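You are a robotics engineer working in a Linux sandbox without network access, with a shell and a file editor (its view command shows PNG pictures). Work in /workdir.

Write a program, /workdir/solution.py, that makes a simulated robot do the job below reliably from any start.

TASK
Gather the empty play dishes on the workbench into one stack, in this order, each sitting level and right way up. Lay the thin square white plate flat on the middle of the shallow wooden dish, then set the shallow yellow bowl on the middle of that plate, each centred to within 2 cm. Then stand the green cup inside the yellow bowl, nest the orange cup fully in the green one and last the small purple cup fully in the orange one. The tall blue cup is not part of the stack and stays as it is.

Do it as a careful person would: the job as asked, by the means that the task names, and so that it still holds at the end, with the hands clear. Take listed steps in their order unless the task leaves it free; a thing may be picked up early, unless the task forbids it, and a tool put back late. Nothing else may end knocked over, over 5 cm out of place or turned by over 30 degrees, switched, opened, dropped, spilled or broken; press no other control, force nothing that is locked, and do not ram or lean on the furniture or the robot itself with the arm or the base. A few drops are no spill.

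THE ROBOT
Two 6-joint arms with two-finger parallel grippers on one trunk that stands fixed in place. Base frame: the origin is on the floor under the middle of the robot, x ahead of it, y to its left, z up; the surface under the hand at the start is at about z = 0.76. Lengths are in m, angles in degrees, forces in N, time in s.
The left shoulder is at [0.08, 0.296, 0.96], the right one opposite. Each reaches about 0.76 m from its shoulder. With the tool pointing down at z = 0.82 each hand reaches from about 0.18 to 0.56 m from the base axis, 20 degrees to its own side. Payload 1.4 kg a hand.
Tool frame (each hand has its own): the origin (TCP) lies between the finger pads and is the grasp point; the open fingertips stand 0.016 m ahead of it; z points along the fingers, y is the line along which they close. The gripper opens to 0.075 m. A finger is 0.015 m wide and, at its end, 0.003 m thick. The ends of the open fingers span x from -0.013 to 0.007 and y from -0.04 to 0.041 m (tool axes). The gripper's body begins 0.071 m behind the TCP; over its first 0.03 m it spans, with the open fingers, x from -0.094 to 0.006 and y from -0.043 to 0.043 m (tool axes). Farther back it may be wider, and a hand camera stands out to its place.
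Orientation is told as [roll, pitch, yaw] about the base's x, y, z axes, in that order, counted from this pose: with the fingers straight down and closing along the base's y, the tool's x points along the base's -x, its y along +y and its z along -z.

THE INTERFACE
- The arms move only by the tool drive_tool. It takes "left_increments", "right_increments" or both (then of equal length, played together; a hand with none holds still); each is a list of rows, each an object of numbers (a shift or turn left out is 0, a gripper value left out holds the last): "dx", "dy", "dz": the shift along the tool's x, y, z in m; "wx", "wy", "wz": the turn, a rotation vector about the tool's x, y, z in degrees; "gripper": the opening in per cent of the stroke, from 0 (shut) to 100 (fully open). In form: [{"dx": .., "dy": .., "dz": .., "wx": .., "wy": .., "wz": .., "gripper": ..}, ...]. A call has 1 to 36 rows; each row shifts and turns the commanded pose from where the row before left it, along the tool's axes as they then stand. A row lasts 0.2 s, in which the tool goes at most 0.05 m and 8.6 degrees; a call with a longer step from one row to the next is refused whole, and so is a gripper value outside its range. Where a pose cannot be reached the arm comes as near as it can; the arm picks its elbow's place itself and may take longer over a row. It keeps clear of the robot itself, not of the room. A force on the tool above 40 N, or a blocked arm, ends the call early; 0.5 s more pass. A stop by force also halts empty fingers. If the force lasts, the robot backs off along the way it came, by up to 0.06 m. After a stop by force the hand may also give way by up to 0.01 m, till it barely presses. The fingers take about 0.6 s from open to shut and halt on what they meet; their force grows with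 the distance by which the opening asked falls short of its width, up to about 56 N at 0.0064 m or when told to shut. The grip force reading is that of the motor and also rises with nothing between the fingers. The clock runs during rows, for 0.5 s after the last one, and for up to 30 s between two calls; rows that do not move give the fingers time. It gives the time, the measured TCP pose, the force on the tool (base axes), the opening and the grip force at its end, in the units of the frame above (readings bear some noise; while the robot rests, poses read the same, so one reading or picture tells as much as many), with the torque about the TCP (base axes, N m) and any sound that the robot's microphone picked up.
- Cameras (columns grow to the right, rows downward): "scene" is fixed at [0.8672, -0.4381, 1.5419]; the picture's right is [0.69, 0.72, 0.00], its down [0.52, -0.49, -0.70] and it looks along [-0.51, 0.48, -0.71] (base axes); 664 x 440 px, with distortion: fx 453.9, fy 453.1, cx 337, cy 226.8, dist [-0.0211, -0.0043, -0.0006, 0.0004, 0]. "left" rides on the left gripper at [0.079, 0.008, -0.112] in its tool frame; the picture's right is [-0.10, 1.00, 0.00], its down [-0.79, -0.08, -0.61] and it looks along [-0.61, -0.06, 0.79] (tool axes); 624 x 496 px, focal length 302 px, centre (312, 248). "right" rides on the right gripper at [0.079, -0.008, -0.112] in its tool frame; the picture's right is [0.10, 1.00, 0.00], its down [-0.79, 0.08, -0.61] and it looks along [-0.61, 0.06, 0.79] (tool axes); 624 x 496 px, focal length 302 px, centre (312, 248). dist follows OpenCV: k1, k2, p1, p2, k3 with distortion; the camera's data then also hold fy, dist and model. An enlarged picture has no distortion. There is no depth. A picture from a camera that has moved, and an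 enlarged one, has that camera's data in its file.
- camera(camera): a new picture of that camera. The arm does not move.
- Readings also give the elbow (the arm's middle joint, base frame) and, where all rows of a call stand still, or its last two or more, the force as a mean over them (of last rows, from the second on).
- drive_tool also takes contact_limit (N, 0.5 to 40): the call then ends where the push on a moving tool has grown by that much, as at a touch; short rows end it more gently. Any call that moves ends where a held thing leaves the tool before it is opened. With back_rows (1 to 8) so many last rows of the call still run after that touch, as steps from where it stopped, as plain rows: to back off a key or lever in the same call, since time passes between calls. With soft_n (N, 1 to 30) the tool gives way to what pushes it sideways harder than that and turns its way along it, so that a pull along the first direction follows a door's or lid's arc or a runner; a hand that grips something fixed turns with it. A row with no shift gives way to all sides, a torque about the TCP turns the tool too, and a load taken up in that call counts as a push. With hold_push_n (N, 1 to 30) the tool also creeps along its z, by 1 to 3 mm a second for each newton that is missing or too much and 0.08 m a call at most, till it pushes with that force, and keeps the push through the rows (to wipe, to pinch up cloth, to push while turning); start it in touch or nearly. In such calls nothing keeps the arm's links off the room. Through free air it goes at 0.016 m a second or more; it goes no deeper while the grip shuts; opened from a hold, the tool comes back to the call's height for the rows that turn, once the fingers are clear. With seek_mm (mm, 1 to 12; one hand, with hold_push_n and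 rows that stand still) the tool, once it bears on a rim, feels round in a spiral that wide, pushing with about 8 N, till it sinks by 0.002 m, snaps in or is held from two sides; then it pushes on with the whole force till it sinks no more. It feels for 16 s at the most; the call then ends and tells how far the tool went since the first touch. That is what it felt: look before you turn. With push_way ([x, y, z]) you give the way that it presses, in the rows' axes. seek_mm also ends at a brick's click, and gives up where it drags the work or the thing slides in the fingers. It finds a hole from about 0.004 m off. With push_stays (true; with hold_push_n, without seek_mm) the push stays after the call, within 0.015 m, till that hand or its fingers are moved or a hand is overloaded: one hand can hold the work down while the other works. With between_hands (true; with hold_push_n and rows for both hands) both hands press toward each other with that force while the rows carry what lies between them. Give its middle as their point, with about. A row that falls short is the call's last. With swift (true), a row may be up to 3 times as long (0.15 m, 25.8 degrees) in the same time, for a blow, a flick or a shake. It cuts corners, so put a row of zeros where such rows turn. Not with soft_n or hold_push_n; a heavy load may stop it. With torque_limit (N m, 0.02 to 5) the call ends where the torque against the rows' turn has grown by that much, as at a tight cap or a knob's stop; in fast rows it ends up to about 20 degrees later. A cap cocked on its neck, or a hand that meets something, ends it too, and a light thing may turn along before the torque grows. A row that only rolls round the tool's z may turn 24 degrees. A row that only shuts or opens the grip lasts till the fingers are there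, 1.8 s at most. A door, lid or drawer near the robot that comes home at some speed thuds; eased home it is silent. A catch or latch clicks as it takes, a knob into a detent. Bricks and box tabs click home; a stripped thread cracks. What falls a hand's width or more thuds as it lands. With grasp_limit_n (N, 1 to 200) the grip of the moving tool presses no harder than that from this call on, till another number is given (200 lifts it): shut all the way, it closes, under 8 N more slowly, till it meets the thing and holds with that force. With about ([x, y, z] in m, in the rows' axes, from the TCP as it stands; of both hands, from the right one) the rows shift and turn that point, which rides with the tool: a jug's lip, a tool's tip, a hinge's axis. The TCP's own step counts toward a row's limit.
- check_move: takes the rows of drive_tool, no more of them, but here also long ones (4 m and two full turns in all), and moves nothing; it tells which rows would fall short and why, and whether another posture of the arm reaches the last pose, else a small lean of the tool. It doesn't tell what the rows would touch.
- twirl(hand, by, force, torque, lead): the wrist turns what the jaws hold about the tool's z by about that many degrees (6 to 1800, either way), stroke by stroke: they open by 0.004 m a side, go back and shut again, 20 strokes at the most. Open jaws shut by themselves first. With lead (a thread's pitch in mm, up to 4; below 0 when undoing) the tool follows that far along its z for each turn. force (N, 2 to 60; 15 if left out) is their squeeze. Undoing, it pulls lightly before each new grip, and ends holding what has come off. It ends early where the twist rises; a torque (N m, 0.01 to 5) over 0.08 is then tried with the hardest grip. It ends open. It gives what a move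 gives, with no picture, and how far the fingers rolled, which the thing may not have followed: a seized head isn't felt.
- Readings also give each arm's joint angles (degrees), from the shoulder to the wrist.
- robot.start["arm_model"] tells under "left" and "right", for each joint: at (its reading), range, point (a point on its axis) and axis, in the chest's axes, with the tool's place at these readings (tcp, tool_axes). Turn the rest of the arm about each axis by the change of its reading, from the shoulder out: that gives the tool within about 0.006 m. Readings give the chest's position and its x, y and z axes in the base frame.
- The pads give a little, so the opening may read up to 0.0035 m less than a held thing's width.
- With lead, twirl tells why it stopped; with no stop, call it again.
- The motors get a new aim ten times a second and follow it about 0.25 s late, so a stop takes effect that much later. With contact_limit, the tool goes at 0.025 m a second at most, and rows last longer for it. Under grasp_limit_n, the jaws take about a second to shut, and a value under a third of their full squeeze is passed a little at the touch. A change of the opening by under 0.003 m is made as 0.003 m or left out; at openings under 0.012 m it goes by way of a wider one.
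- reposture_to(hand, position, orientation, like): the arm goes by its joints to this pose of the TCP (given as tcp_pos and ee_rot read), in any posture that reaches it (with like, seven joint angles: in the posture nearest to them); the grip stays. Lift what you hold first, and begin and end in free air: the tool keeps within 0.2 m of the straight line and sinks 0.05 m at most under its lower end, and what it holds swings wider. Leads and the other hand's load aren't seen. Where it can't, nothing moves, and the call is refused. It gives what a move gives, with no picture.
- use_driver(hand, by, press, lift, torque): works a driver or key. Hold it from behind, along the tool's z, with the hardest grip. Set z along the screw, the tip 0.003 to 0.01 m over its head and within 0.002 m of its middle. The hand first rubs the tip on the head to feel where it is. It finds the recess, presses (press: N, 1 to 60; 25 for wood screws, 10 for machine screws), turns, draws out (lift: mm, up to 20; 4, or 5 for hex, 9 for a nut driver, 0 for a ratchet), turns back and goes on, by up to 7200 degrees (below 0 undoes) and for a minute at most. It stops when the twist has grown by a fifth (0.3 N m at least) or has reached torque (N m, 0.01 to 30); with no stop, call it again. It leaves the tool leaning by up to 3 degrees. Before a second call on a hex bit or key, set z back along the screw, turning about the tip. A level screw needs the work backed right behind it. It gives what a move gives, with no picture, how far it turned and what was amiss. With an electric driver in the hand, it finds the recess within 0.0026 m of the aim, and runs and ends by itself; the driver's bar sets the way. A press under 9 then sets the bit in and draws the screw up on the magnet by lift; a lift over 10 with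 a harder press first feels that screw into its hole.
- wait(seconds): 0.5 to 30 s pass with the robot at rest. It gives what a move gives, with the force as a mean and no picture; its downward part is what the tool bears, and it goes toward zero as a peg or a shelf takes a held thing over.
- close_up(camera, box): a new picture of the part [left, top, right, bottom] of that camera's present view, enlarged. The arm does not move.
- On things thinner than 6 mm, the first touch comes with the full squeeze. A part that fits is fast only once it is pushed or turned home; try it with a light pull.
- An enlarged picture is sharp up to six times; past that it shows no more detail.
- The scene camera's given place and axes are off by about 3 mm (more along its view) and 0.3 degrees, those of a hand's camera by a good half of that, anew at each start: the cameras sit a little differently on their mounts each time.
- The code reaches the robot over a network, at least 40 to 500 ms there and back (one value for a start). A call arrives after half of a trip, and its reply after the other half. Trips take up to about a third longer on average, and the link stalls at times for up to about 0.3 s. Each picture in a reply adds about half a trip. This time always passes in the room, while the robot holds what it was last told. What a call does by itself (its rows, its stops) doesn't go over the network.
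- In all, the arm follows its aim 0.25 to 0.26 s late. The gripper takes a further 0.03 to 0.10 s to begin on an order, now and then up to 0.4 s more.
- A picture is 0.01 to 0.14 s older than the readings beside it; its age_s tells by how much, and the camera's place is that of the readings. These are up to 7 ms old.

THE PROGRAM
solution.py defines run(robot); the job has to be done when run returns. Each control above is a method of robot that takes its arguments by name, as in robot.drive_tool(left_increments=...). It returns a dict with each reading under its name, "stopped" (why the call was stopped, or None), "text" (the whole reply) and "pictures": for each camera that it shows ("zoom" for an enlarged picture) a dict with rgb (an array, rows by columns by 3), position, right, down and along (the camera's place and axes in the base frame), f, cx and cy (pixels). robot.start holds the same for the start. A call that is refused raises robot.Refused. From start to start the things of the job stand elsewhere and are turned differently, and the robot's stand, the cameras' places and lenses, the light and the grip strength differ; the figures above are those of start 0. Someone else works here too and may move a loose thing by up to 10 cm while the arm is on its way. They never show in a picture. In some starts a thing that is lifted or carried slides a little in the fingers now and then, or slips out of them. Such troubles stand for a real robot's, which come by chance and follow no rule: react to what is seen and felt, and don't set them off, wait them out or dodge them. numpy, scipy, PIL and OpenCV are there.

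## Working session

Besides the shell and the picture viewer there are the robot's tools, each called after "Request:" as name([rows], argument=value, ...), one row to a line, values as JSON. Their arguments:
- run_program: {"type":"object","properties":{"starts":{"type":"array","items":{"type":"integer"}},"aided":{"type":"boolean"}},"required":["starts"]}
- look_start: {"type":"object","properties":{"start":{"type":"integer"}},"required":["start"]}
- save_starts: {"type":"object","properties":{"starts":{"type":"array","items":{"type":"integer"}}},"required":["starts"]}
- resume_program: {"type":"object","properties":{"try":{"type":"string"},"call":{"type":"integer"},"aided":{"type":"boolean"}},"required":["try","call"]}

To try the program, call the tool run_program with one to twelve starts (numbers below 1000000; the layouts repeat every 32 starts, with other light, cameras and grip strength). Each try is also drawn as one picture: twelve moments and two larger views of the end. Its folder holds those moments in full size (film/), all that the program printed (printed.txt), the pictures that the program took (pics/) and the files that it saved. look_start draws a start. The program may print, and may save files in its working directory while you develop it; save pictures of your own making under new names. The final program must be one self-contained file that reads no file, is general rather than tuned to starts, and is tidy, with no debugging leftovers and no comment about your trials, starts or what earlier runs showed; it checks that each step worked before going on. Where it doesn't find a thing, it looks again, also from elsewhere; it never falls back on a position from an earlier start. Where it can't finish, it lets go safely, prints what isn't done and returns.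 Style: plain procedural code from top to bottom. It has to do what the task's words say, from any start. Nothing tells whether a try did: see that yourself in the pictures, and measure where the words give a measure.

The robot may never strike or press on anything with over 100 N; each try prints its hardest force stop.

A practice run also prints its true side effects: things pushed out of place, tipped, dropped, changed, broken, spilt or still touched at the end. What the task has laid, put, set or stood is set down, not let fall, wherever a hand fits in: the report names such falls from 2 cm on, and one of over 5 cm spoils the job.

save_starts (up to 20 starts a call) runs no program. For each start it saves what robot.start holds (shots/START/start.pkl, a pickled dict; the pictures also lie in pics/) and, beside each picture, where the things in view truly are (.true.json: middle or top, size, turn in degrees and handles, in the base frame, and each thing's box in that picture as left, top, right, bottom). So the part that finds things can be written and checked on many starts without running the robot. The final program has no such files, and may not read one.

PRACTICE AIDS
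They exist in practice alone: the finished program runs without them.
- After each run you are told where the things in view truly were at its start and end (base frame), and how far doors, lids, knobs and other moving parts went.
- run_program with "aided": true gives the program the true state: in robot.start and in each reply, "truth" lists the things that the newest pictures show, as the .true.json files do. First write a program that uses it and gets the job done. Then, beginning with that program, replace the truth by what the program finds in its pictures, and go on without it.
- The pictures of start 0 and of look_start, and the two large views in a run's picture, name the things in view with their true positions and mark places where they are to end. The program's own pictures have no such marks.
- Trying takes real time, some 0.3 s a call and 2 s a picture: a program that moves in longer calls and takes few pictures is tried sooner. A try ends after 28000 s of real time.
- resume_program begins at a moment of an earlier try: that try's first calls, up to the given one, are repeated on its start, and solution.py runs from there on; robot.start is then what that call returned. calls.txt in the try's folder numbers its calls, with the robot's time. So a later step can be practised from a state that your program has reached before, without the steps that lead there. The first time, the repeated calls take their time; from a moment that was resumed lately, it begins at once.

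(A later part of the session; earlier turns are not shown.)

```bash
cd /workdir/dev; cat p3_arm.py p4_look.py
```

```text
# ---------------------------------------------------------------- the arms

def joints_for(hand, p, R):
    """Joint angles for one or many tool poses; the arm comes out straight where it is too short."""
    x, z = R[..., 0], R[..., 2]
    wrist = p - HAND_OFFSET * x - HAND * z - SHOULDERS[hand]
    swing = np.arctan2(wrist[..., 1], wrist[..., 0])
    out = np.stack([np.cos(swing), np.sin(swing), 0 * swing], -1)
    pitch = np.arctan2(-(z * out).sum(-1), -z[..., 2]) + np.pi
    far = (wrist * out).sum(-1) - SHOULDER - WRIST * np.sin(pitch)
    high = wrist[..., 2] - WRIST * np.cos(pitch)
    cosine = (far ** 2 + high ** 2 - UPPER_ARM ** 2 - FOREARM ** 2) / (2 * UPPER_ARM * FOREARM)
    bend = np.arccos(np.clip(cosine, -1, np.cos(np.radians(LOWEST[2] - ELBOW_OFFSET))))
    lift = np.arctan2(far, high) - np.arctan2(FOREARM * np.sin(bend), UPPER_ARM + FOREARM * np.cos(bend))
    elbow = bend + np.radians(ELBOW_OFFSET)
    sway = np.arcsin(np.clip((z * np.cross(UP, out)).sum(-1), -1, 1))
    unrolled = np.cos(pitch)[..., None] * out - np.sin(pitch)[..., None] * UP
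    roll = np.arctan2((np.cross(unrolled, x) * z).sum(-1), (unrolled * x).sum(-1))
    return np.degrees(np.stack([swing, lift, elbow, pitch - lift - elbow, sway, roll], -1))


def arm_at(hand, joints):
    """The tool's pose at these joint angles, and the places of shoulder, elbow and the two wrist joints."""
    swing, lift, elbow, flex, sway, roll = np.moveaxis(np.radians(joints)[..., None], -2, 0)
    out = np.concatenate([np.cos(swing), np.sin(swing), 0 * swing], -1)

    def way(angle):
        return np.sin(angle) * out + np.cos(angle) * UP

    pitch = lift + elbow + flex
    links = np.cumsum([SHOULDERS[hand] + SHOULDER * out, UPPER_ARM * way(lift),
                       FOREARM * way(lift + elbow - np.radians(ELBOW_OFFSET)), WRIST * way(pitch)], 0)
    z = np.cos(sway) * way(pitch) + np.sin(sway) * np.cross(UP, out)
    x = np.cos(roll) * way(pitch + np.pi / 2) + np.sin(roll) * np.cross(z, way(pitch + np.pi / 2))
    return (links[3] + HAND_OFFSET * x + HAND * z, np.stack([x, np.cross(z, x), z], -1)), links


def arm_balls(hand, p, R, opening):
    """Centres and radii of balls that fill the fingers, the hand with its camera and the forearm."""
    finger = [(0.001, 0.0015, 0.011, 0.006), (-0.002, 0.0025, 0.0, 0.009), (-0.008, 0.004, -0.015, 0.014),
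              (-0.004, 0.008, -0.035, 0.012), (-0.028, 0.008, -0.035, 0.012), (-0.005, 0.011, -0.058, 0.014),
              (-0.035, 0.011, -0.058, 0.014), (-0.06, 0.011, -0.06, 0.014), (-0.082, 0.011, -0.068, 0.014)]
    balls = [(x, side * (opening / 2 + y), z, r) for side in (1, -1) for x, y, z, r in finger]
    balls += [(x, y, -0.09, 0.021) for x in (-0.075, -0.044, -0.013) for y in (-0.027, 0.027)]
    balls += [(-0.044, 0, -0.125, 0.036), (-0.044, 0, -0.166, 0.045),
              (0.01, 0, -0.125, 0.015), (0.045, 0, -0.125, 0.015), (0.085, 0, -0.12, 0.025)]
    balls = np.array(balls)
    _, elbow, wrist, _ = arm_at(hand, joints_for(hand, p, R))[1]
    forearm = [wrist + t * (elbow - wrist) for t in (0, 0.2, 0.4, 0.6, 0.8, 1)]
    centres = [p[..., None, :] + np.einsum("...ij,nj->...ni", R, balls[:, :3]), np.stack(forearm, -2)]
    return np.concatenate(centres, -2), np.r_[balls[:, 3], [0.045] * len(forearm)]


def gaps(job, centres, radii, ignore=()):
    """The least distance of these balls from the bench, the robot's stand, the box and the pieces."""
    solids = [(kind in ROUND, pose, corners(kind).max(0)) for kind, pose in job.things.items() if kind not in ignore]
    solids += [(False, upright(0.03, 0, BENCH), np.array([0.11, 0.445, 0.085]))]
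    solids += [(True, upright(x, y, BENCH), np.array([0.05, 0.05, 0.23])) for x, y, _ in SHOULDERS.values()]
    solids += [(False, *job.box)] if job.box else []
    nearest = centres[..., 2] - BENCH + 0.005
    for is_round, (p, R), size in solids:
        local = (centres - p) @ R
        if is_round:
            aside = np.maximum(np.linalg.norm(local[..., :2], axis=-1) - size[0], 0)
        else:
            aside = np.linalg.norm(np.maximum(abs(local[..., :2]) - size[:2], 0), axis=-1)
        nearest = np.minimum(nearest, np.hypot(aside, np.maximum(abs(local[..., 2] - size[2] / 2) - size[2] / 2, 0)))
    return (nearest - radii).min(-1)


def effort(job, hand, pose, opening, ignore=()):
    """How awkward tool poses are: 0 for easy ones, 1000 or more for those that won't do."""
    joints = joints_for(hand, *pose)
    room = np.minimum(joints - LOWEST, HIGHEST - joints) / [20, 20, 45, 15, 15, 25]
    gap = gaps(job, *arm_balls(hand, *pose, opening), ignore)
    strain = (np.clip(1 - room, 0, 1) ** 2 * [2, 2, 4, 2, 2, 2]).sum(-1) + 4 * np.clip(1 - gap / 0.035, 0, 1) ** 2
    return strain + 1000 * ((room < [0.2, 0.2, 0.3, 0.2, 0.2, 0.2]).any(-1) | (gap < 0.006))


def read_pose(job, hand):
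    turned = Rotation.from_euler("xyz", job.now[hand + "_ee_rot"], degrees=True)
    return np.array(job.now[hand + "_tcp_pos"], float), turned.as_matrix() @ DOWN


def tool(job, hand):
    """The tool's pose: its reading, corrected by the error that the cameras last showed."""
    (p, R), (shift, lean) = read_pose(job, hand), job.error[hand]
    return p + shift, lean @ R


def correct(job, hand, true_pose):
    p, R = read_pose(job, hand)
    job.error[hand] = true_pose[0] - p, true_pose[1] @ R.T


def send(job, hand, rows, **options):
    for first in range(0, len(rows), 36):
        try:
            reply = job.robot.drive_tool(**{hand + "_increments": rows[first:first + 36]}, **options)
        except job.robot.Refused as refusal:
            raise Trouble(f"a move of the {hand} arm was refused: {refusal}") from refusal
        job.now.update(reply)
        if reply["stopped"]:
            raise Trouble(f"the {hand} arm was stopped: {reply['stopped']}")


def drive(job, hand, poses, step, opening=None):
    """Move the tool through the poses in straight lines, by at most step in a row.  Friction leaves
    each joint behind its aim, so the aims lead the way by that much."""
    shift, lean = job.error[hand]
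    p, R = read_pose(job, hand)
    resting = joints_for(hand, p, R)
    aims = [resting + job.lead[hand]]
    for goal, facing in poses:
        goal, facing = goal - shift, lean.T @ facing
        twist = rotvec_of(R.T @ facing)
        count = int(max(np.linalg.norm(goal - p) / step, np.linalg.norm(twist) / min(5 * step, 0.1))) + 1
        for t in np.arange(1, count + 1) / count:
            joints = joints_for(hand, p + t * (goal - p), R @ turn(t * twist))
            moving = abs(joints - resting) > 0.1
            job.lead[hand] = np.where(moving, FRICTION * np.sign(joints - resting), job.lead[hand])
            resting = np.where(moving, joints, resting)
            aims.append(joints + job.lead[hand])
        p, R = goal, facing
    way = list(zip(*arm_at(hand, np.array(aims))[0]))
    rows = []
    for before, after in zip(way, way[1:]):
        move, turned = compose(inverse(before), after)
        values = np.r_[move, np.degrees(rotvec_of(turned))].tolist()
        rows.append(dict(zip(("dx", "dy", "dz", "wx", "wy", "wz"), values)))
    if opening is not None:
        rows[0]["gripper"] = 100 * opening / STROKE
    send(job, hand, rows + [{"dx": 0.0}])


def reach(job, hand, pose, step=0.008, within=0.0015):
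    """Go straight to a pose and make up for what the soft joints leave short."""
    for _ in range(5):
        p, R = tool(job, hand)
        if np.linalg.norm(p - pose[0]) < within and degrees_between(R, pose[1]) < 1.5:
            return
        drive(job, hand, [pose], step)
    if np.linalg.norm(tool(job, hand)[0] - pose[0]) > max(0.006, within):
        raise Trouble(f"the {hand} arm falls short of its aim")


def touch_down(job, hand):
    """Sink until the soft arm is held up by what it carries."""
    for _ in range(4):
        goal = shifted(tool(job, hand), -0.009 * UP)
        drive(job, hand, [goal], 0.003)
        if tool(job, hand)[0][2] - goal[0][2] > 0.0045:
            job.lead[hand] = job.lead[hand] + joints_for(hand, *goal) - joints_for(hand, *tool(job, hand))
            return
    raise Trouble(f"the {hand} hand feels nothing under its load")


def grip(job, hand, *openings):
    rows = [{"gripper": 100 * opening / STROKE} for opening in openings]
    send(job, hand, rows + [{"dx": 0.0}], grasp_limit_n=200)


def release(job, *openings):
    """Ease the squeeze, so that the load doesn't spring away, and open the fingers."""
    hand = job.held.hand
    for force in (12, 2):
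        send(job, hand, [{"gripper": 0.0}, {"dx": 0.0}], grasp_limit_n=force)
    grip(job, hand, *openings)
    job.held = None


def travel(job, hand, goal, opening=None):
    """Go to a pose along an even change of the joints, high enough to clear everything.
    What the hand holds stays level on the way."""
    start = tool(job, hand)
    first, last = (np.clip(joints_for(hand, *pose), LOWEST + 2, HIGHEST - 2) for pose in (start, goal))
    count = int(max(abs(last - first).max() / 4, np.linalg.norm(goal[0] - start[0]) / 0.015)) + 2
    p, R = arm_at(hand, np.linspace(first, last, count))[0]
    holding = job.held is not None and job.held.hand == hand
    if holding and job.held.kind != "plate":
        R = np.array([levelling(S @ job.held.pose[1][:, 2]) @ S for S in R])
    width = max(job.now[hand + "_opening"], opening or 0)
    clearance = 0.025 if holding else 0.045
    ways = []
    for height in np.arange(p[:, 2].min(), 1.05, 0.01).tolist() or [0]:
        joints = joints_for(hand, np.c_[p[:, :2], np.maximum(p[:, 2], height)], R)
        way = arm_at(hand, np.clip(joints, LOWEST + 2, HIGHEST - 2))[0]
        gap = gaps(job, *arm_balls(hand, *way, width), [job.held.kind] if holding else ())
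        if holding:
            load = placed(job.held.pose, corners(job.held.kind))
            load = way[0][:, None] + np.einsum("kij,nj->kni", way[1], load)
            gap = np.minimum(gap, gaps(job, load, 0.0, [job.held.kind]))
        ways.append((min(gap.min(), clearance), -height, way))
        if gap.min() >= clearance:
            break
    way = max(ways, key=lambda way: way[:2])[2]
    drive(job, hand, list(zip(*way)) + [goal], 0.018 if holding else 0.025, opening)


def park(job, hand):
    """Take a hand up and to its own side, out of the way."""
    side = np.sign(SHOULDERS[hand][1])
    pose = arm_at(hand, np.array([side * 45.0, 0, 85, 70, 0, 0]))[0]
    if np.linalg.norm(tool(job, hand)[0] - pose[0]) > 0.04:
        travel(job, hand, pose)


def make_room(job, hand):
    for other in SHOULDERS:
        if other != hand:
            park(job, other)


# ---------------------------------------------------------------- looking

def cover(view, points, margin):
    """Mark what lies behind the hull of these points as not to be trusted."""
    if ((points - view["pos"]) @ view["axes"][2]).min() > 0.01:
        hull = cv2.convexHull(np.clip(project(view, points), -5000, 5000).astype(np.int32))
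        cv2.fillConvexPoly(view["free"], hull, 0)
        cv2.polylines(view["free"], [hull], True, 0, 2 * margin)


def cover_hand(job, view, hand, margin):
    pose = tool(job, hand)
    half = job.now[hand + "_opening"] / 2
    for side in (1, -1):
        cuts = [[(x, side * (half + y), z) for x in (low, high) for y in (0, thick)] for z, low, high, thick in FINGER]
        for near, far in zip(cuts, cuts[1:]):
            cover(view, placed(pose, np.array(near + far)), margin)
    body = [(x, y, z) for x in (-0.094, 0.007) for y in (-0.05, 0.05) for z in (-0.071, -0.1)]
    cover(view, placed(pose, np.array(body)), margin)


def hand_view(job, hand):
    """A new picture of a hand's camera."""
    job.now.update(job.robot.camera(camera=hand))
    picture = job.now["pictures"][hand]
    job.gain[hand] = colour_gain(picture, job.gain[hand])
    view = make_view(picture, job.gain[hand])
    shift, lean = job.error[hand]
    p = read_pose(job, hand)[0]
    view["pos"] = p + shift + lean @ (view["pos"] - p)
    view["axes"] = view["axes"] @ lean.T
    cover_hand(job, view, hand, 6)
    return view


def scene_view(job, around=None):
    """A new picture of the scene camera, enlarged around a place if one is given."""
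    if around is None:
        job.now.update(job.robot.camera(camera="scene"))
        job.scene = view = make_view(job.now["pictures"]["scene"], job.gain["scene"])
    else:
        size = np.array(job.scene["free"].shape[::-1])
        half = size / size[1] * 0.11 * job.scene["f"] / np.linalg.norm(around - job.scene["pos"])
        middle = np.clip(project(job.scene, around), half, size - half)
        job.now.update(job.robot.close_up(camera="scene", box=np.r_[middle - half, middle + half].astype(int).tolist()))
        view = make_view(job.now["pictures"]["zoom"], job.gain["scene"])
    for hand in SHOULDERS:
        cover_hand(job, view, hand, int(0.004 * view["f"]))
        centres, radii = arm_balls(hand, *tool(job, hand), 0.0)
        for centre, radius in zip(centres[18:], radii[18:]):
            cover(view, centre + radius * ring(12) @ view["axes"], int(0.004 * view["f"]))
    return view


def occluders(job, kind):
    others = {other: pose for other, pose in job.things.items() if other != kind}
    if job.held is not None and job.held.kind != kind:
        others[job.held.kind] = compose(tool(job, job.held.hand), job.held.pose)
    return list(others.items())


def near(p, distance):
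    return p[0] - distance, p[0] + distance, p[1] - distance, p[1] + distance


def convincing(kind, agree, seen, least_seen=0.3):
    return seen > least_seen and agree > (0.45 if kind == "dish" else 0.55)


def check_hold(job, view):
    """Measure where the held vessel sits in the fingers, in which it may have slid."""
    held = job.held
    hand_pose, others = tool(job, held.hand), occluders(job, held.kind)
    expected = compose(hand_pose, held.pose)
    pose, agree, seen = fit(view, held.kind, expected, (0.004, 0.004, 5, 10), others)
    if held.measured:
        firm = fit(view, held.kind, expected, (0.0004, 0.0004, 0.3, 0.5), others)
        if firm[1] > agree - 0.08:
            pose, agree, seen = firm
    if not convincing(held.kind, agree, seen, 0.2):
        raise Trouble(f"the {held.kind} is not in the fingers")
    held.pose, held.measured = compose(inverse(hand_pose), pose), True


def sight(job, hand, kind, wide):
    """Look at a standing piece with the hand's camera.  How it seems shifted and tilted tells
    how far the hand is from its reading."""
    view = hand_view(job, hand)
    if job.held is not None:
        check_hold(job, view)
    known, others = job.things[kind], occluders(job, kind)
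    spread = (0.012, 0.012, 3, 5) if wide else (0.001, 0.003, 0.5, 0.5) if kind == "plate" else (0.004, 0.003, 1.5, 5)
    group = [(kind, known)] + [(other, pose) for other, pose in job.things.items()
                               if other not in (kind, "dish") and np.linalg.norm((pose[0] - known[0])[:2]) < 0.03]
    starts = search_across(view, group, others, 0.04, 3) if wide else []
    pose, agree, seen = best_fit(view, kind, known, spread, others, starts)
    if not convincing(kind, agree, seen, 0.3 if wide else 0.15) or np.linalg.norm(pose[0] - known[0]) > 0.04:
        raise Trouble(f"the {kind} is not where it was")
    if kind in ROUND:
        job.things[kind] = known = known[0], levelling(pose[1][:, 2], known[1][:, 2]) @ pose[1]
    correct(job, hand, compose(known, compose(inverse(pose), tool(job, hand))))


def pick_out(job, view, kind):
    """Search a whole picture for a piece that stands level where such a piece may stand."""
    heights = [BENCH + ROUND["blue"][2], BENCH] if kind == "plate" else [BENCH]
    for z in heights:
        for start, score in search(view, kind, z, AREA, 4):
            if score < 0.2:
                break
            close = scene_view(job, start[0] + 0.02 * UP) if view is job.scene else view
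            pose, agree, seen = fit(close, kind, start, (0.01, 0.001, 0.3, 15), occluders(job, kind))
            if convincing(kind, agree, seen, 0.4):
                return upright(*pose[0][:2], z, yaw_of(pose[1]))
    return None


def find(job, kind):
    """Search for a piece with the scene camera and then with the hands' cameras from several places."""
    job.things.pop(kind, None)
    pose = pick_out(job, job.scene, kind)
    for hand in SHOULDERS:
        for swing in (-40, -10, 25):
            if pose is None and job.held is None:
                make_room(job, hand)
                joints = np.array([swing * np.sign(SHOULDERS[hand][1]), 5, 82, 84, 0, 0])
                travel(job, hand, arm_at(hand, joints)[0], STROKE)
                pose = pick_out(job, hand_view(job, hand), kind)
    if pose is None:
        raise Trouble(f"the {kind} is not found")
    job.things[kind] = pose
```

```bash
cd /workdir/dev; cat p5_steps.py p6_main.py; cat hook.py build.sh lg.sh ed.py
```

```text
# ---------------------------------------------------------------- the plate

def take_hold(job, hand, kind, pose):
    """Note that a hand now holds a piece, with this pose in the tool's frame."""
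    job.held = SimpleNamespace(kind=kind, hand=hand, pose=pose, measured=False,
                               origin=job.things.pop(kind), taken=tool(job, hand))


def scoop(side, slant, pitch):
    """Two tool poses in the plate's frame: with the lower of the open fingers under a corner, and
    clamped on that corner.  The camera's side of the hand is towards the plate's +x."""
    sideways = np.array([0.0, -side, 0.0])
    ahead = np.cos(slant) * np.array([1.0, 0, 0]) + np.sin(slant) * sideways
    flat = np.stack([np.cross(side * UP, ahead), side * UP, ahead], 1)
    corner = -unit(np.array([1.0, 0, 0]) + sideways)
    pitched = turn(pitch * np.cross(UP, ahead)) @ flat
    under = 0.044 * corner - 0.012 * UP + pitched @ [-0.001, side * STROKE / 2, -TIP]
    clamped = 0.0425 * corner + PLATE_THICK / 2 * UP + flat @ [-0.001, 0, -TIP]
    return (under, pitched), (clamped, flat)


def before_corner(plate, under, back, up=0.0):
    """The scooping pose, drawn back and raised."""
    pose = compose(plate, under)
    return shifted(pose, up * UP - back * unit(pose[1][:, 2] * [1, 1, 0]))


def lay_poses(dish, quarter, slope, hold):
    """Tool poses that stand the plate's far edge in the dish, let its near edge down on the open
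    lower finger, draw that finger out and leave."""
    flat = dish[1] @ turn(quarter * np.pi / 2 * UP)
    R = flat @ turn([0, slope, 0])
    ahead = flat[:, 0]
    edge = dish[0] + (PLATE_HALF - 0.004) * ahead + DISH_FLOOR * UP
    stood = compose((edge - PLATE_HALF * R[:, 0], R), inverse(hold))
    finger = placed(stood, np.array([0.001, -np.sign(hold[1][1, 2]) * STROKE / 2, TIP])) - edge
    span = np.hypot(finger @ ahead, finger[2])
    lowered = shifted(stood, (-np.sqrt(span ** 2 - 0.016 ** 2) - finger @ ahead) * ahead + (0.016 - finger[2]) * UP)
    drawn = shifted(lowered, -0.028 * ahead + 0.002 * UP)
    return stood, lowered, drawn, shifted(drawn, -0.005 * ahead + 0.05 * UP)


def plan_lay(job, hand, hold):
    """The easiest way to lay the plate that the scene camera can watch: cost, quarter turn and slope."""
    plans = []
    for quarter in range(4):
        for slope in np.radians([40, 47, 54, 61]):
            poses = lay_poses(job.things["dish"], quarter, slope, hold)
            cost = np.mean([effort(job, hand, pose, STROKE, ("dish", "plate")) for pose in poses]) * 2
            plate = compose(poses[0], hold)
            points = placed(plate, corners("plate")[:4] * [0.9, 0.9, 1])
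            rays = unit(job.scene["pos"] - points)
            centres, radii = arm_balls(hand, *poses[0], 0.0)
            offsets = centres[None] - points[:, None]
            blocked = (np.linalg.norm(np.cross(offsets, rays[:, None]), axis=2) < radii + 0.005)
            blocked &= (offsets * rays[:, None]).sum(2) > 0
            facing = rays[0] @ plate[1][:, 2]
            cost += 0.6 * blocked.any(1).sum() ** 2 + 6 * np.clip(1 - facing / 0.5, 0, 1.2) ** 2
            plans.append((cost + 4 * (slope - np.radians(47)) ** 2, quarter, slope))
    return min(plans)


def plan_scoop(job):
    """The easiest way to take the plate: cost, hand, quarter turn of the plate's frame, and the scoop."""
    plans = []
    p, R = job.things["plate"]
    for hand in SHOULDERS:
        for side in (1, -1):
            for slant in np.radians([30, 45, 60]):
                later = plan_lay(job, hand, inverse(scoop(side, slant, 0)[1]))[0]
                for pitch in np.radians([6, 10, 14, 18, 22]):
                    under, clamped = scoop(side, slant, pitch)
                    for quarter in range(4):
                        plate = p, R @ turn(quarter * np.pi / 2 * UP)
                        poses = before_corner(plate, under, 0.05, 0.09), before_corner(plate, under, 0.0)
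                        cost = sum(effort(job, hand, pose, STROKE, ("plate", "blue")) for pose in poses)
                        cost += later + 16 * pitch ** 2 + 8 * (slant - np.pi / 4) ** 2
                        plans.append((cost, hand, quarter, (under, clamped)))
    return min(plans, key=lambda plan: plan[0])


def take_plate(job):
    cost, hand, quarter, (under, clamped) = plan_scoop(job)
    if cost >= 400:
        raise Trouble("no hand can both take and lay the plate")
    job.things["plate"] = compose(job.things["plate"], upright(0, 0, 0, quarter * np.pi / 2))
    make_room(job, hand)
    travel(job, hand, before_corner(job.things["plate"], under, 0.05, 0.09), STROKE)
    sight(job, hand, "plate", wide=True)
    plate = job.things["plate"]
    job.refuge = hand, before_corner(plate, under, 0.05)
    for back in (0.05, 0.03):
        reach(job, hand, before_corner(plate, under, back), within=0.004)
        sight(job, hand, "plate", wide=False)
    reach(job, hand, before_corner(plate, under, 0.014), 0.005, within=0.004)
    reach(job, hand, before_corner(plate, under, 0.0), 0.005, within=0.0025)
    sight(job, hand, "plate", wide=False)
    dip = -under[1][2, 2]
    grip(job, hand, 0.068, 0.06, 0.052)
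    if dip > 0.2:
        drive(job, hand, [before_corner(plate, under, 0.0375 * dip - 0.004, 0.08 * dip - 0.015)], 0.005)
    grip(job, hand, 0.044, 0.036, 0.028, 0.02, 0.012, 0.0, 0.0)
    take_hold(job, hand, "plate", inverse(clamped))
    job.refuge = None
    drive(job, hand, [shifted(tool(job, hand), 0.035 * UP)], 0.008)


def watch_plate(job, rise):
    """Measure the held plate and the dish in one enlarged scene picture."""
    hand, hold = job.held.hand, job.held.pose
    expected = compose(tool(job, hand), hold)
    view = scene_view(job, (expected[0] + job.things["dish"][0]) / 2)
    others = occluders(job, "plate")
    starts = search_across(view, [("plate", expected)], others, 0.035, 1)
    pose, agree, seen = best_fit(view, "plate", expected, (0.008, rise, 3, 6), others, starts)
    if not convincing("plate", agree, seen):
        raise Trouble("the plate is not seen in the fingers")
    correct(job, hand, compose(pose, inverse(hold)))
    pose, agree, seen = fit(view, "dish", job.things["dish"], (0.002, 0.0005, 0.2, 1), occluders(job, "dish"))
    if seen > 0.3 and not convincing("dish", agree, seen):
        raise Trouble("the dish is not where it was")


def lay_plate(job):
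    hand = job.held.hand
    cost, quarter, slope = plan_lay(job, hand, job.held.pose)
    if cost >= 400:
        raise Trouble("the dish is out of reach")
    stood, lowered, drawn, away = lay_poses(job.things["dish"], quarter, slope, job.held.pose)
    travel(job, hand, shifted(stood, 0.04 * UP))
    job.refuge = hand, tool(job, hand)
    watch_plate(job, 0.003)
    reach(job, hand, shifted(stood, 0.016 * UP), within=0.002)
    watch_plate(job, 0.002)
    reach(job, hand, shifted(stood, 0.007 * UP), 0.005, within=0.002)
    touch_down(job, hand)
    lowest = placed(compose(tool(job, hand), job.held.pose), corners("plate"))[:, 2].min()
    correct(job, hand, shifted(tool(job, hand), (SEATS["plate"] - 0.002 - lowest) * UP))
    drive(job, hand, [shifted(stood, 0.008 * UP)], 0.005)
    watch_plate(job, 0.001)
    reach(job, hand, shifted(stood, 0.005 * UP), 0.005, within=0.002)
    drive(job, hand, [stood], 0.003)
    DBG(job)
    release(job, *np.linspace(0.008, STROKE, 12))
    DBG(job)
    job.things["plate"] = upright(*job.things["dish"][0][:2], SEATS["plate"], yaw_of(job.things["dish"][1]))
    reach(job, hand, lowered, 0.004, within=0.002)
    DBG(job)
    drive(job, hand, [drawn], 0.004)
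    DBG(job)
    drive(job, hand, [away], 0.015)
    job.refuge = None


# ---------------------------------------------------------------- the bowl and the cups

def pinch(kind, side, pitch):
    """The tool's pose in a vessel's frame with one finger on each face of its wall."""
    rim, _, height = ROUND[kind]
    flare = np.radians(20 if kind == "bowl" else 4)
    depth = 0.014 if kind in ("orange", "purple") else 0.018
    wall = np.array([np.sin(flare), 0, np.cos(flare)])
    y = side * np.array([np.cos(flare), 0, -np.sin(flare)])
    along = np.cross(wall, y)
    z = -wall * np.cos(pitch) - along * np.sin(pitch)
    ahead = TIP * np.cos(pitch) + max(0.007 * np.sin(pitch), -0.005 * np.sin(pitch))
    p = np.array([rim - 0.002, 0, height]) + 0.003 * along - (depth - ahead) * wall
    return p, np.stack([np.cross(y, z), y, z], 1)


def all_round(pose, grasp):
    """The tool's poses for a grasp taken at every angle round a vessel."""
    turns = pose[1] @ turn(np.radians(np.arange(0, 360, 8))[:, None] * UP)
    return pose[0] + turns @ grasp[0], turns @ grasp[1]


def looking_pose(pose):
    return shifted(pose, -0.075 * pose[1][..., 2])


def take_effort(job, hand, kind, poses):
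    stages = (poses, shifted(poses, 0.05 * UP), looking_pose(poses))
    ignore = ORDER if in_stack(job, kind) else [kind]
    return sum(effort(job, hand, stage, PINCH_OPENING, ignore) for stage in stages) / 2


def put_effort(job, hand, kind, poses):
    stages = (shifted(poses, 0.005 * UP), shifted(poses, entry_height(kind) * UP))
    ignore = ORDER[:ORDER.index(kind) + 1]
    return sum(effort(job, hand, stage, PINCH_OPENING, ignore) for stage in stages) * 0.75


def top_of(kind):
    return SEATS[kind] + corners(kind)[:, 2].max()


def entry_height(kind):
    """How far over its seat a vessel is clear of the stack under it."""
    return max(top_of(lower) for lower in ORDER[:ORDER.index(kind)]) - SEATS[kind] + 0.014


def support_of(kind):
    return ORDER[ORDER.index(kind) - 1]


def seat_of(job, kind):
    """A piece's pose when it sits in the middle of the one under it."""
    support = support_of(kind)
    return compose(job.things[support], upright(0, 0, SEATS[kind] - SEATS[support]))


def plan_pinch(job, kind, source, target):
    """The easiest way to move a vessel from one pose to another: cost, hand and the tool's pose."""
    plans = []
    for hand in SHOULDERS:
        for side in (1, -1):
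            for pitch in np.radians([-12, 0, 10, 20, 28, 36, 44, 52]):
                grasp = pinch(kind, side, pitch)
                poses = all_round(source, grasp)
                taking = take_effort(job, hand, kind, poses)
                putting = put_effort(job, hand, kind, all_round(target, grasp))
                i = taking.argmin()
                plans.append((taking[i] + putting.min() + 4 * pitch ** 2, hand, (poses[0][i], poses[1][i])))
    return min(plans, key=lambda plan: plan[0])


def take_vessel(job, kind):
    cost, hand, pose = plan_pinch(job, kind, job.things[kind], seat_of(job, kind))
    if cost >= 400:
        raise Trouble(f"no hand can both take and stack the {kind}")
    make_room(job, hand)
    travel(job, hand, looking_pose(pose), PINCH_OPENING)
    job.refuge = hand, shifted(pose, 0.04 * UP)
    sight(job, hand, kind, wide=True)
    reach(job, hand, shifted(pose, 0.028 * UP), 0.015, within=0.003)
    sight(job, hand, kind, wide=False)
    reach(job, hand, pose, within=0.002)
    sight(job, hand, kind, wide=False)
    reach(job, hand, pose)
    grip(job, hand, 0.02, 0.012, 0.0, 0.0)
    take_hold(job, hand, kind, compose(inverse(tool(job, hand)), job.things[kind]))
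    drive(job, hand, [shifted(tool(job, hand), 0.025 * UP)], 0.008)
    job.refuge = None
    check_hold(job, hand_view(job, hand))


def over(job, seat, facing, height):
    """The tool's pose, turned about like facing, that has the held vessel in line with a seat and over it."""
    p, R = job.held.pose
    facing = levelling(facing @ R[:, 2], seat[1][:, 2]) @ facing
    return seat[0] + height * seat[1][:, 2] - facing @ p, facing


def stack_vessel(job):
    kind, hand = job.held.kind, job.held.hand
    support, seat, entry = support_of(kind), seat_of(job, kind), entry_height(kind)
    poses = all_round(seat, inverse(job.held.pose))
    costs = put_effort(job, hand, kind, poses)
    if costs.min() >= 400:
        raise Trouble("the stack is out of reach")
    facing = poses[1][costs.argmin()]
    hover = over(job, seat, facing, entry + 0.005)
    back = facing[:, 2] / facing[2, 2] * [1, 1, 0] * min(entry + 0.02, 0.06)
    across = unit(facing[:, 1] * [1, 1, 0])
    looks = [shifted(hover, back + aside * across) for aside in (0.085, -0.085, 0.06, -0.06)]
    costs = [effort(job, hand, look, 0.0) + 8 * np.linalg.norm(look[0] - tool(job, hand)[0]) for look in looks]
    travel(job, hand, looks[np.argmin(np.add(costs, [0, 0, 2, 2]))])
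    sight(job, hand, support, wide=True)
    travel(job, hand, over(job, seat, facing, entry))
    job.refuge = hand, tool(job, hand)
    sight(job, hand, support, wide=False)

    def release_height():
        tips = placed(over(job, seat, facing, 0), np.array([[0.007, 0, TIP], [-0.005, 0, TIP]]))
        return max(-0.001, top_of(support) - SEATS[kind] + 0.002 - ((tips - seat[0]) @ seat[1][:, 2]).min())

    for height in (entry - 0.006, release_height() + 0.01):
        reach(job, hand, over(job, seat, facing, height))
        sight(job, hand, support, wide=False)
    reach(job, hand, over(job, seat, facing, release_height() + 0.006), 0.004, within=0.002)
    drive(job, hand, [over(job, seat, facing, release_height())], 0.003)
    let_go(job, seat)


def let_go(job, place):
    kind, hand = job.held.kind, job.held.hand
    release(job, 0.008, 0.013, 0.02, 0.026)
    job.things[kind] = place
    drive(job, hand, [shifted(tool(job, hand), 0.04 * UP)], 0.01)
    job.refuge = None


def in_stack(job, kind):
    return np.linalg.norm(job.things[kind][0][:2] - job.things["dish"][0][:2]) < 0.05


# ---------------------------------------------------------------- the job

def begin(robot):
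    job = SimpleNamespace(robot=robot, now=dict(robot.start), things={}, stack=[], box=None, held=None, refuge=None)
    job.error = {hand: (np.zeros(3), np.eye(3)) for hand in SHOULDERS}
    job.lead = {hand: np.zeros(6) for hand in SHOULDERS}
    job.gain = {name: colour_gain(picture, np.ones(3)) for name, picture in robot.start["pictures"].items()}
    return job


def still_there(job, view, kind):
    """Whether a piece is seen about where it was; its place is brought up to date."""
    known = job.things[kind]
    starts = [known] + [start for start, _ in search(view, kind, known[0][2], near(known[0], 0.02))]
    fits = [fit(view, kind, start, (0.005, 0.0005, 0.3, 5), occluders(job, kind)) for start in starts]
    pose, agree, seen = max(fits, key=lambda result: result[1])
    if convincing(kind, agree, seen):
        job.things[kind] = upright(*pose[0][:2], known[0][2], yaw_of(pose[1]))
    return convincing(kind, agree, seen)


def seated(job, view, kind):
    """Measure a piece in the stack.  Returns whether it sits level, centred and all the way down."""
    seat, others = seat_of(job, kind), occluders(job, kind)
    starts = [job.things[kind]] + [start for start, _ in search(view, kind, seat[0][2], near(seat[0], 0.03))]
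    spread = (0.006, 0.001, 1 if kind in ("plate", "bowl") else 4, 10)
    fits = [fit(view, kind, ((*start[0][:2], seat[0][2]) * np.ones(3), start[1]), spread, others) for start in starts]
    pose, agree, seen = max(fits, key=lambda result: result[1])
    if not convincing(kind, agree, seen):
        print("SEAT", kind, "not seen", agree, seen)
        del job.things[kind]
        return False
    job.things[kind] = pose if kind in ORDER[3:] else upright(*pose[0][:2], seat[0][2], yaw_of(pose[1]))
    rim = corners(kind)[0, 2] * UP
    t = _S.T.get(kind, {})
    print("SEAT", kind, "a %.2f off" % agree, (pose[0] - seat[0]) * 1000, "rim", (placed(pose, rim) - placed(seat, rim)) * 1000, "tilt %.1f" % tilt_of(pose[1]), "true", t.get("tilt"), t and (np.array(t["centre"]) - _S.T[support_of(kind)]["centre"]) * 1000)
    return True


def survey(job):
    """Look where everything is.  Returns the first piece that is not yet in its place, or None."""
    for hand in SHOULDERS:
        if job.held is None or job.held.hand != hand:
            park(job, hand)
    scene_view(job)
    if "plate" not in job.things and job.held is None:
        find(job, "plate")
    if job.things.get("plate", (UP,))[0][2] == BENCH + ROUND["blue"][2]:
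        job.things["blue"] = upright(*job.things["plate"][0][:2], BENCH)
    close = scene_view(job, job.things["dish"][0] + 0.02 * UP) if "dish" in job.things else None
    if close is None or not still_there(job, close, "dish"):
        find(job, "dish")
        close = scene_view(job, job.things["dish"][0] + 0.02 * UP)
    job.stack = job.stack or ["dish"]
    job.box = job.box or find_box(job.scene, job.things["dish"][0])
    for kind in ORDER[len(job.stack):]:
        if job.held is not None and job.held.kind == kind:
            continue
        if kind in job.things and in_stack(job, kind) and seated(job, close, kind):
            job.stack.append(kind)
        elif kind not in job.things or not still_there(job, job.scene, kind):
            find(job, kind)
    return (ORDER + [None])[len(job.stack)]


def back_off(job):
    """Get the hands away from the pieces after a step went wrong."""
    if job.held is not None and job.now[job.held.hand + "_opening"] < 0.0007:
        job.held = None
    if job.refuge is not None:
        hand, pose = job.refuge
        job.refuge = None
        drive(job, hand, [pose], 0.008)
    if job.held is not None:
        travel(job, job.held.hand, shifted(job.held.taken, 0.035 * UP))


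def run(robot):
    job = begin(robot)
    troubles = 0
    while troubles < 4:
        try:
            back_off(job)
            kind = survey(job)
            if kind is None:
                print("The stack is complete.")
                return
            if job.held is None:
                take_plate(job) if kind == "plate" else take_vessel(job, kind)
            lay_plate(job) if kind == "plate" else stack_vessel(job)
        except Trouble as trouble:
            print("TROUBLE", trouble)
            troubles += 1
            if "stopped" in str(trouble):
                robot.wait(seconds=1)
                job.now.update(robot.wait(seconds=1))
                scene_view(job)
                hand_view(job, job.held.hand if job.held else "left")
                print("TROUBLE state", job.held and (job.held.kind, job.now[job.held.hand + "_opening"], _S.T.get(job.held.kind)))
            if "not found" in str(trouble):
                return


# ---------------------------------------------------------------- DEV HOOK
import pickle as _pk, os as _os, sys as _sys, traceback as _tb
np.set_printoptions(precision=1, suppress=True, linewidth=200)
_N = {'art tile':'plate','coin dish':'dish','bubble trough':'bowl','big nesting cup':'green','middle nesting cup':'orange','small nesting cup':'purple','plastic cup':'blue'}
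_S = SimpleNamespace(job=None, n=0, log=[], calls=0, T={}, sum=[])
_print = print
def print(*a, **k):
    t = ' '.join(map(str, a))
    if t.startswith(('TROUBLE', 'Trace', 'The ', 'Not ', 'SEAT')): _S.sum.append(f"{_S.job.now['clock']:.0f}s v{_S.n} " + t[-400:])
    with open('log.txt', 'a') as f: f.write(t + '\n')
_drive = drive
def drive(job, hand, poses, step, opening=None):
    _S.goal = poses[-1]
    _drive(job, hand, poses, step, opening)
_fit, _begin, _send, _run, _correct, _make_view = fit, begin, send, run, correct, make_view
def begin(robot):
    _S.job = _begin(robot); return _S.job
def make_view(picture, gain):
    v = _make_view(picture, gain); _S.n += 1; v['n'] = _S.n; v['gain'] = gain
    for t in _S.job.now.get('truth', []):
        if t['name'] in _N: _S.T[_N[t['name']]] = t
    cv2.imwrite(f'v{_S.n:03d}.jpg', picture['rgb'][..., ::-1], [cv2.IMWRITE_JPEG_QUALITY, 97])
    v['pic'] = {k: x for k, x in picture.items() if k != 'rgb'}
    return v
def fit(view, kind, prior, spread, others=(), start=None):
    r = _fit(view, kind, prior, spread, others, start)
    (p, R), a, s = r
    f = _sys._getframe(1)
    while f.f_code.co_name in ('<genexpr>', '<listcomp>', 'best_fit'): f = f.f_back
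    by = f.f_code.co_name
    line = f"  v{view['n']:03d} {by[:10]:10s} {kind:6s} a {a:.2f} s {s:.2f} dp {(p - prior[0]) * 1000} dr {np.degrees(rotvec_of(R @ prior[1].T))}"
    if kind in _S.T:
        t = _S.T[kind]; c = p + R[:, 2] * corners(kind)[:, 2].max() / 2
        line += f" | true {np.array(t['centre']) * 1000} tilt {t['tilt']} err {(c - t['centre']) * 1000}"
    print(line)
    _S.log.append(dict(n=view['n'], kind=kind, prior=prior, spread=spread, others=list(others), start=start, result=r, pic=view['pic'], gain=view['gain'],
                       pos=view['pos'], axes=view['axes'], free=np.packbits(view['free'] > 0.5), T=dict(_S.T), by=by))
    return r
def correct(job, hand, pose):
    _correct(job, hand, pose); print(f"     error {hand} {job.error[hand][0] * 1000} {np.degrees(rotvec_of(job.error[hand][1]))}")
def send(job, hand, rows, **options):
    try: _send(job, hand, rows, **options)
    finally:
        n = job.now; f = _sys._getframe(1)
        while f.f_code.co_name in ('drive', 'reach', 'travel', 'grip', 'touch_down', 'release'): name = f.f_code.co_name; f = f.f_back
        print(f"{n['clock']:6.1f} {f.f_code.co_name}:{name} {hand[0]} rows {len(rows)} at {tool(job, hand)[0] * 1000} miss {(tool(job, hand)[0] - _S.goal[0]) * 1000} F {np.array(n[hand + '_contact_force'])} open {n[hand + '_opening'] * 1000:.1f} gf {n[hand + '_gripper_force']} q {np.round(joints_for(hand, *read_pose(job, hand))).astype(int)}",
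              n['text'][:200].replace('\n', ' ') if n['stopped'] or 'reach' in n['text'] else '')
def run(robot):
    try: _run(robot)
    except Exception: print(_tb.format_exc())
    _print(*_S.sum, sep='\n')
    _pk.dump(_S.log, open('fits.pkl', 'wb'))
def DBG(job):
    scene_view(job, job.things['dish'][0] + 0.02 * UP); t = _S.T['plate']
    print('SEAT dbg', (np.array(t['centre']) - _S.T['dish']['centre']) * 1000, t['tilt'], t['yaw'])
#!/bin/bash
cd /workdir/dev
cat p1_head.py p2_vision.py p3_arm.py p4_look.py p5_steps.py p6_main.py > ../solution.py
[ "$1" = dev ] && cat hook.py >> ../solution.py
python3 -m py_compile ../solution.py && wc -l ../solution.py
#!/bin/bash
# lg.sh run from to  (clock range)
awk -v a=$2 -v b=$3 '$1 ~ /^[0-9]+\.[0-9]$/ {t=$1+0} t>=a && t<=b' /workdir/runs/$1*/log.txt | grep -v 'still_ther\|pick_out' | sed 's/  */ /g; s/\[ /[/g; s/ \]/]/g; s/ gf [0-9.]*//' | cut -c1-175
def sub(f,a,b,n=1):
    s=open(f).read(); assert s.count(a)>=1,(f,a); open(f,'w').write(s.replace(a,b,n))
def func(f,name,new):
    """replace a whole top-level function"""
    import re
    s=open(f).read(); m=re.search(r'^def %s\(.*?(?=^\S|\Z)'%name,s[0:],re.S|re.M)
    a=s.index('def %s('%name); m=re.search(r'\n\n\n(?=\S)',s[a:]); b=a+m.start()+1 if m else len(s)
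    open(f,'w').write(s[:a]+new.strip('\n')+'\n'+s[b:] if new else s[:a]+s[b+2:])
```

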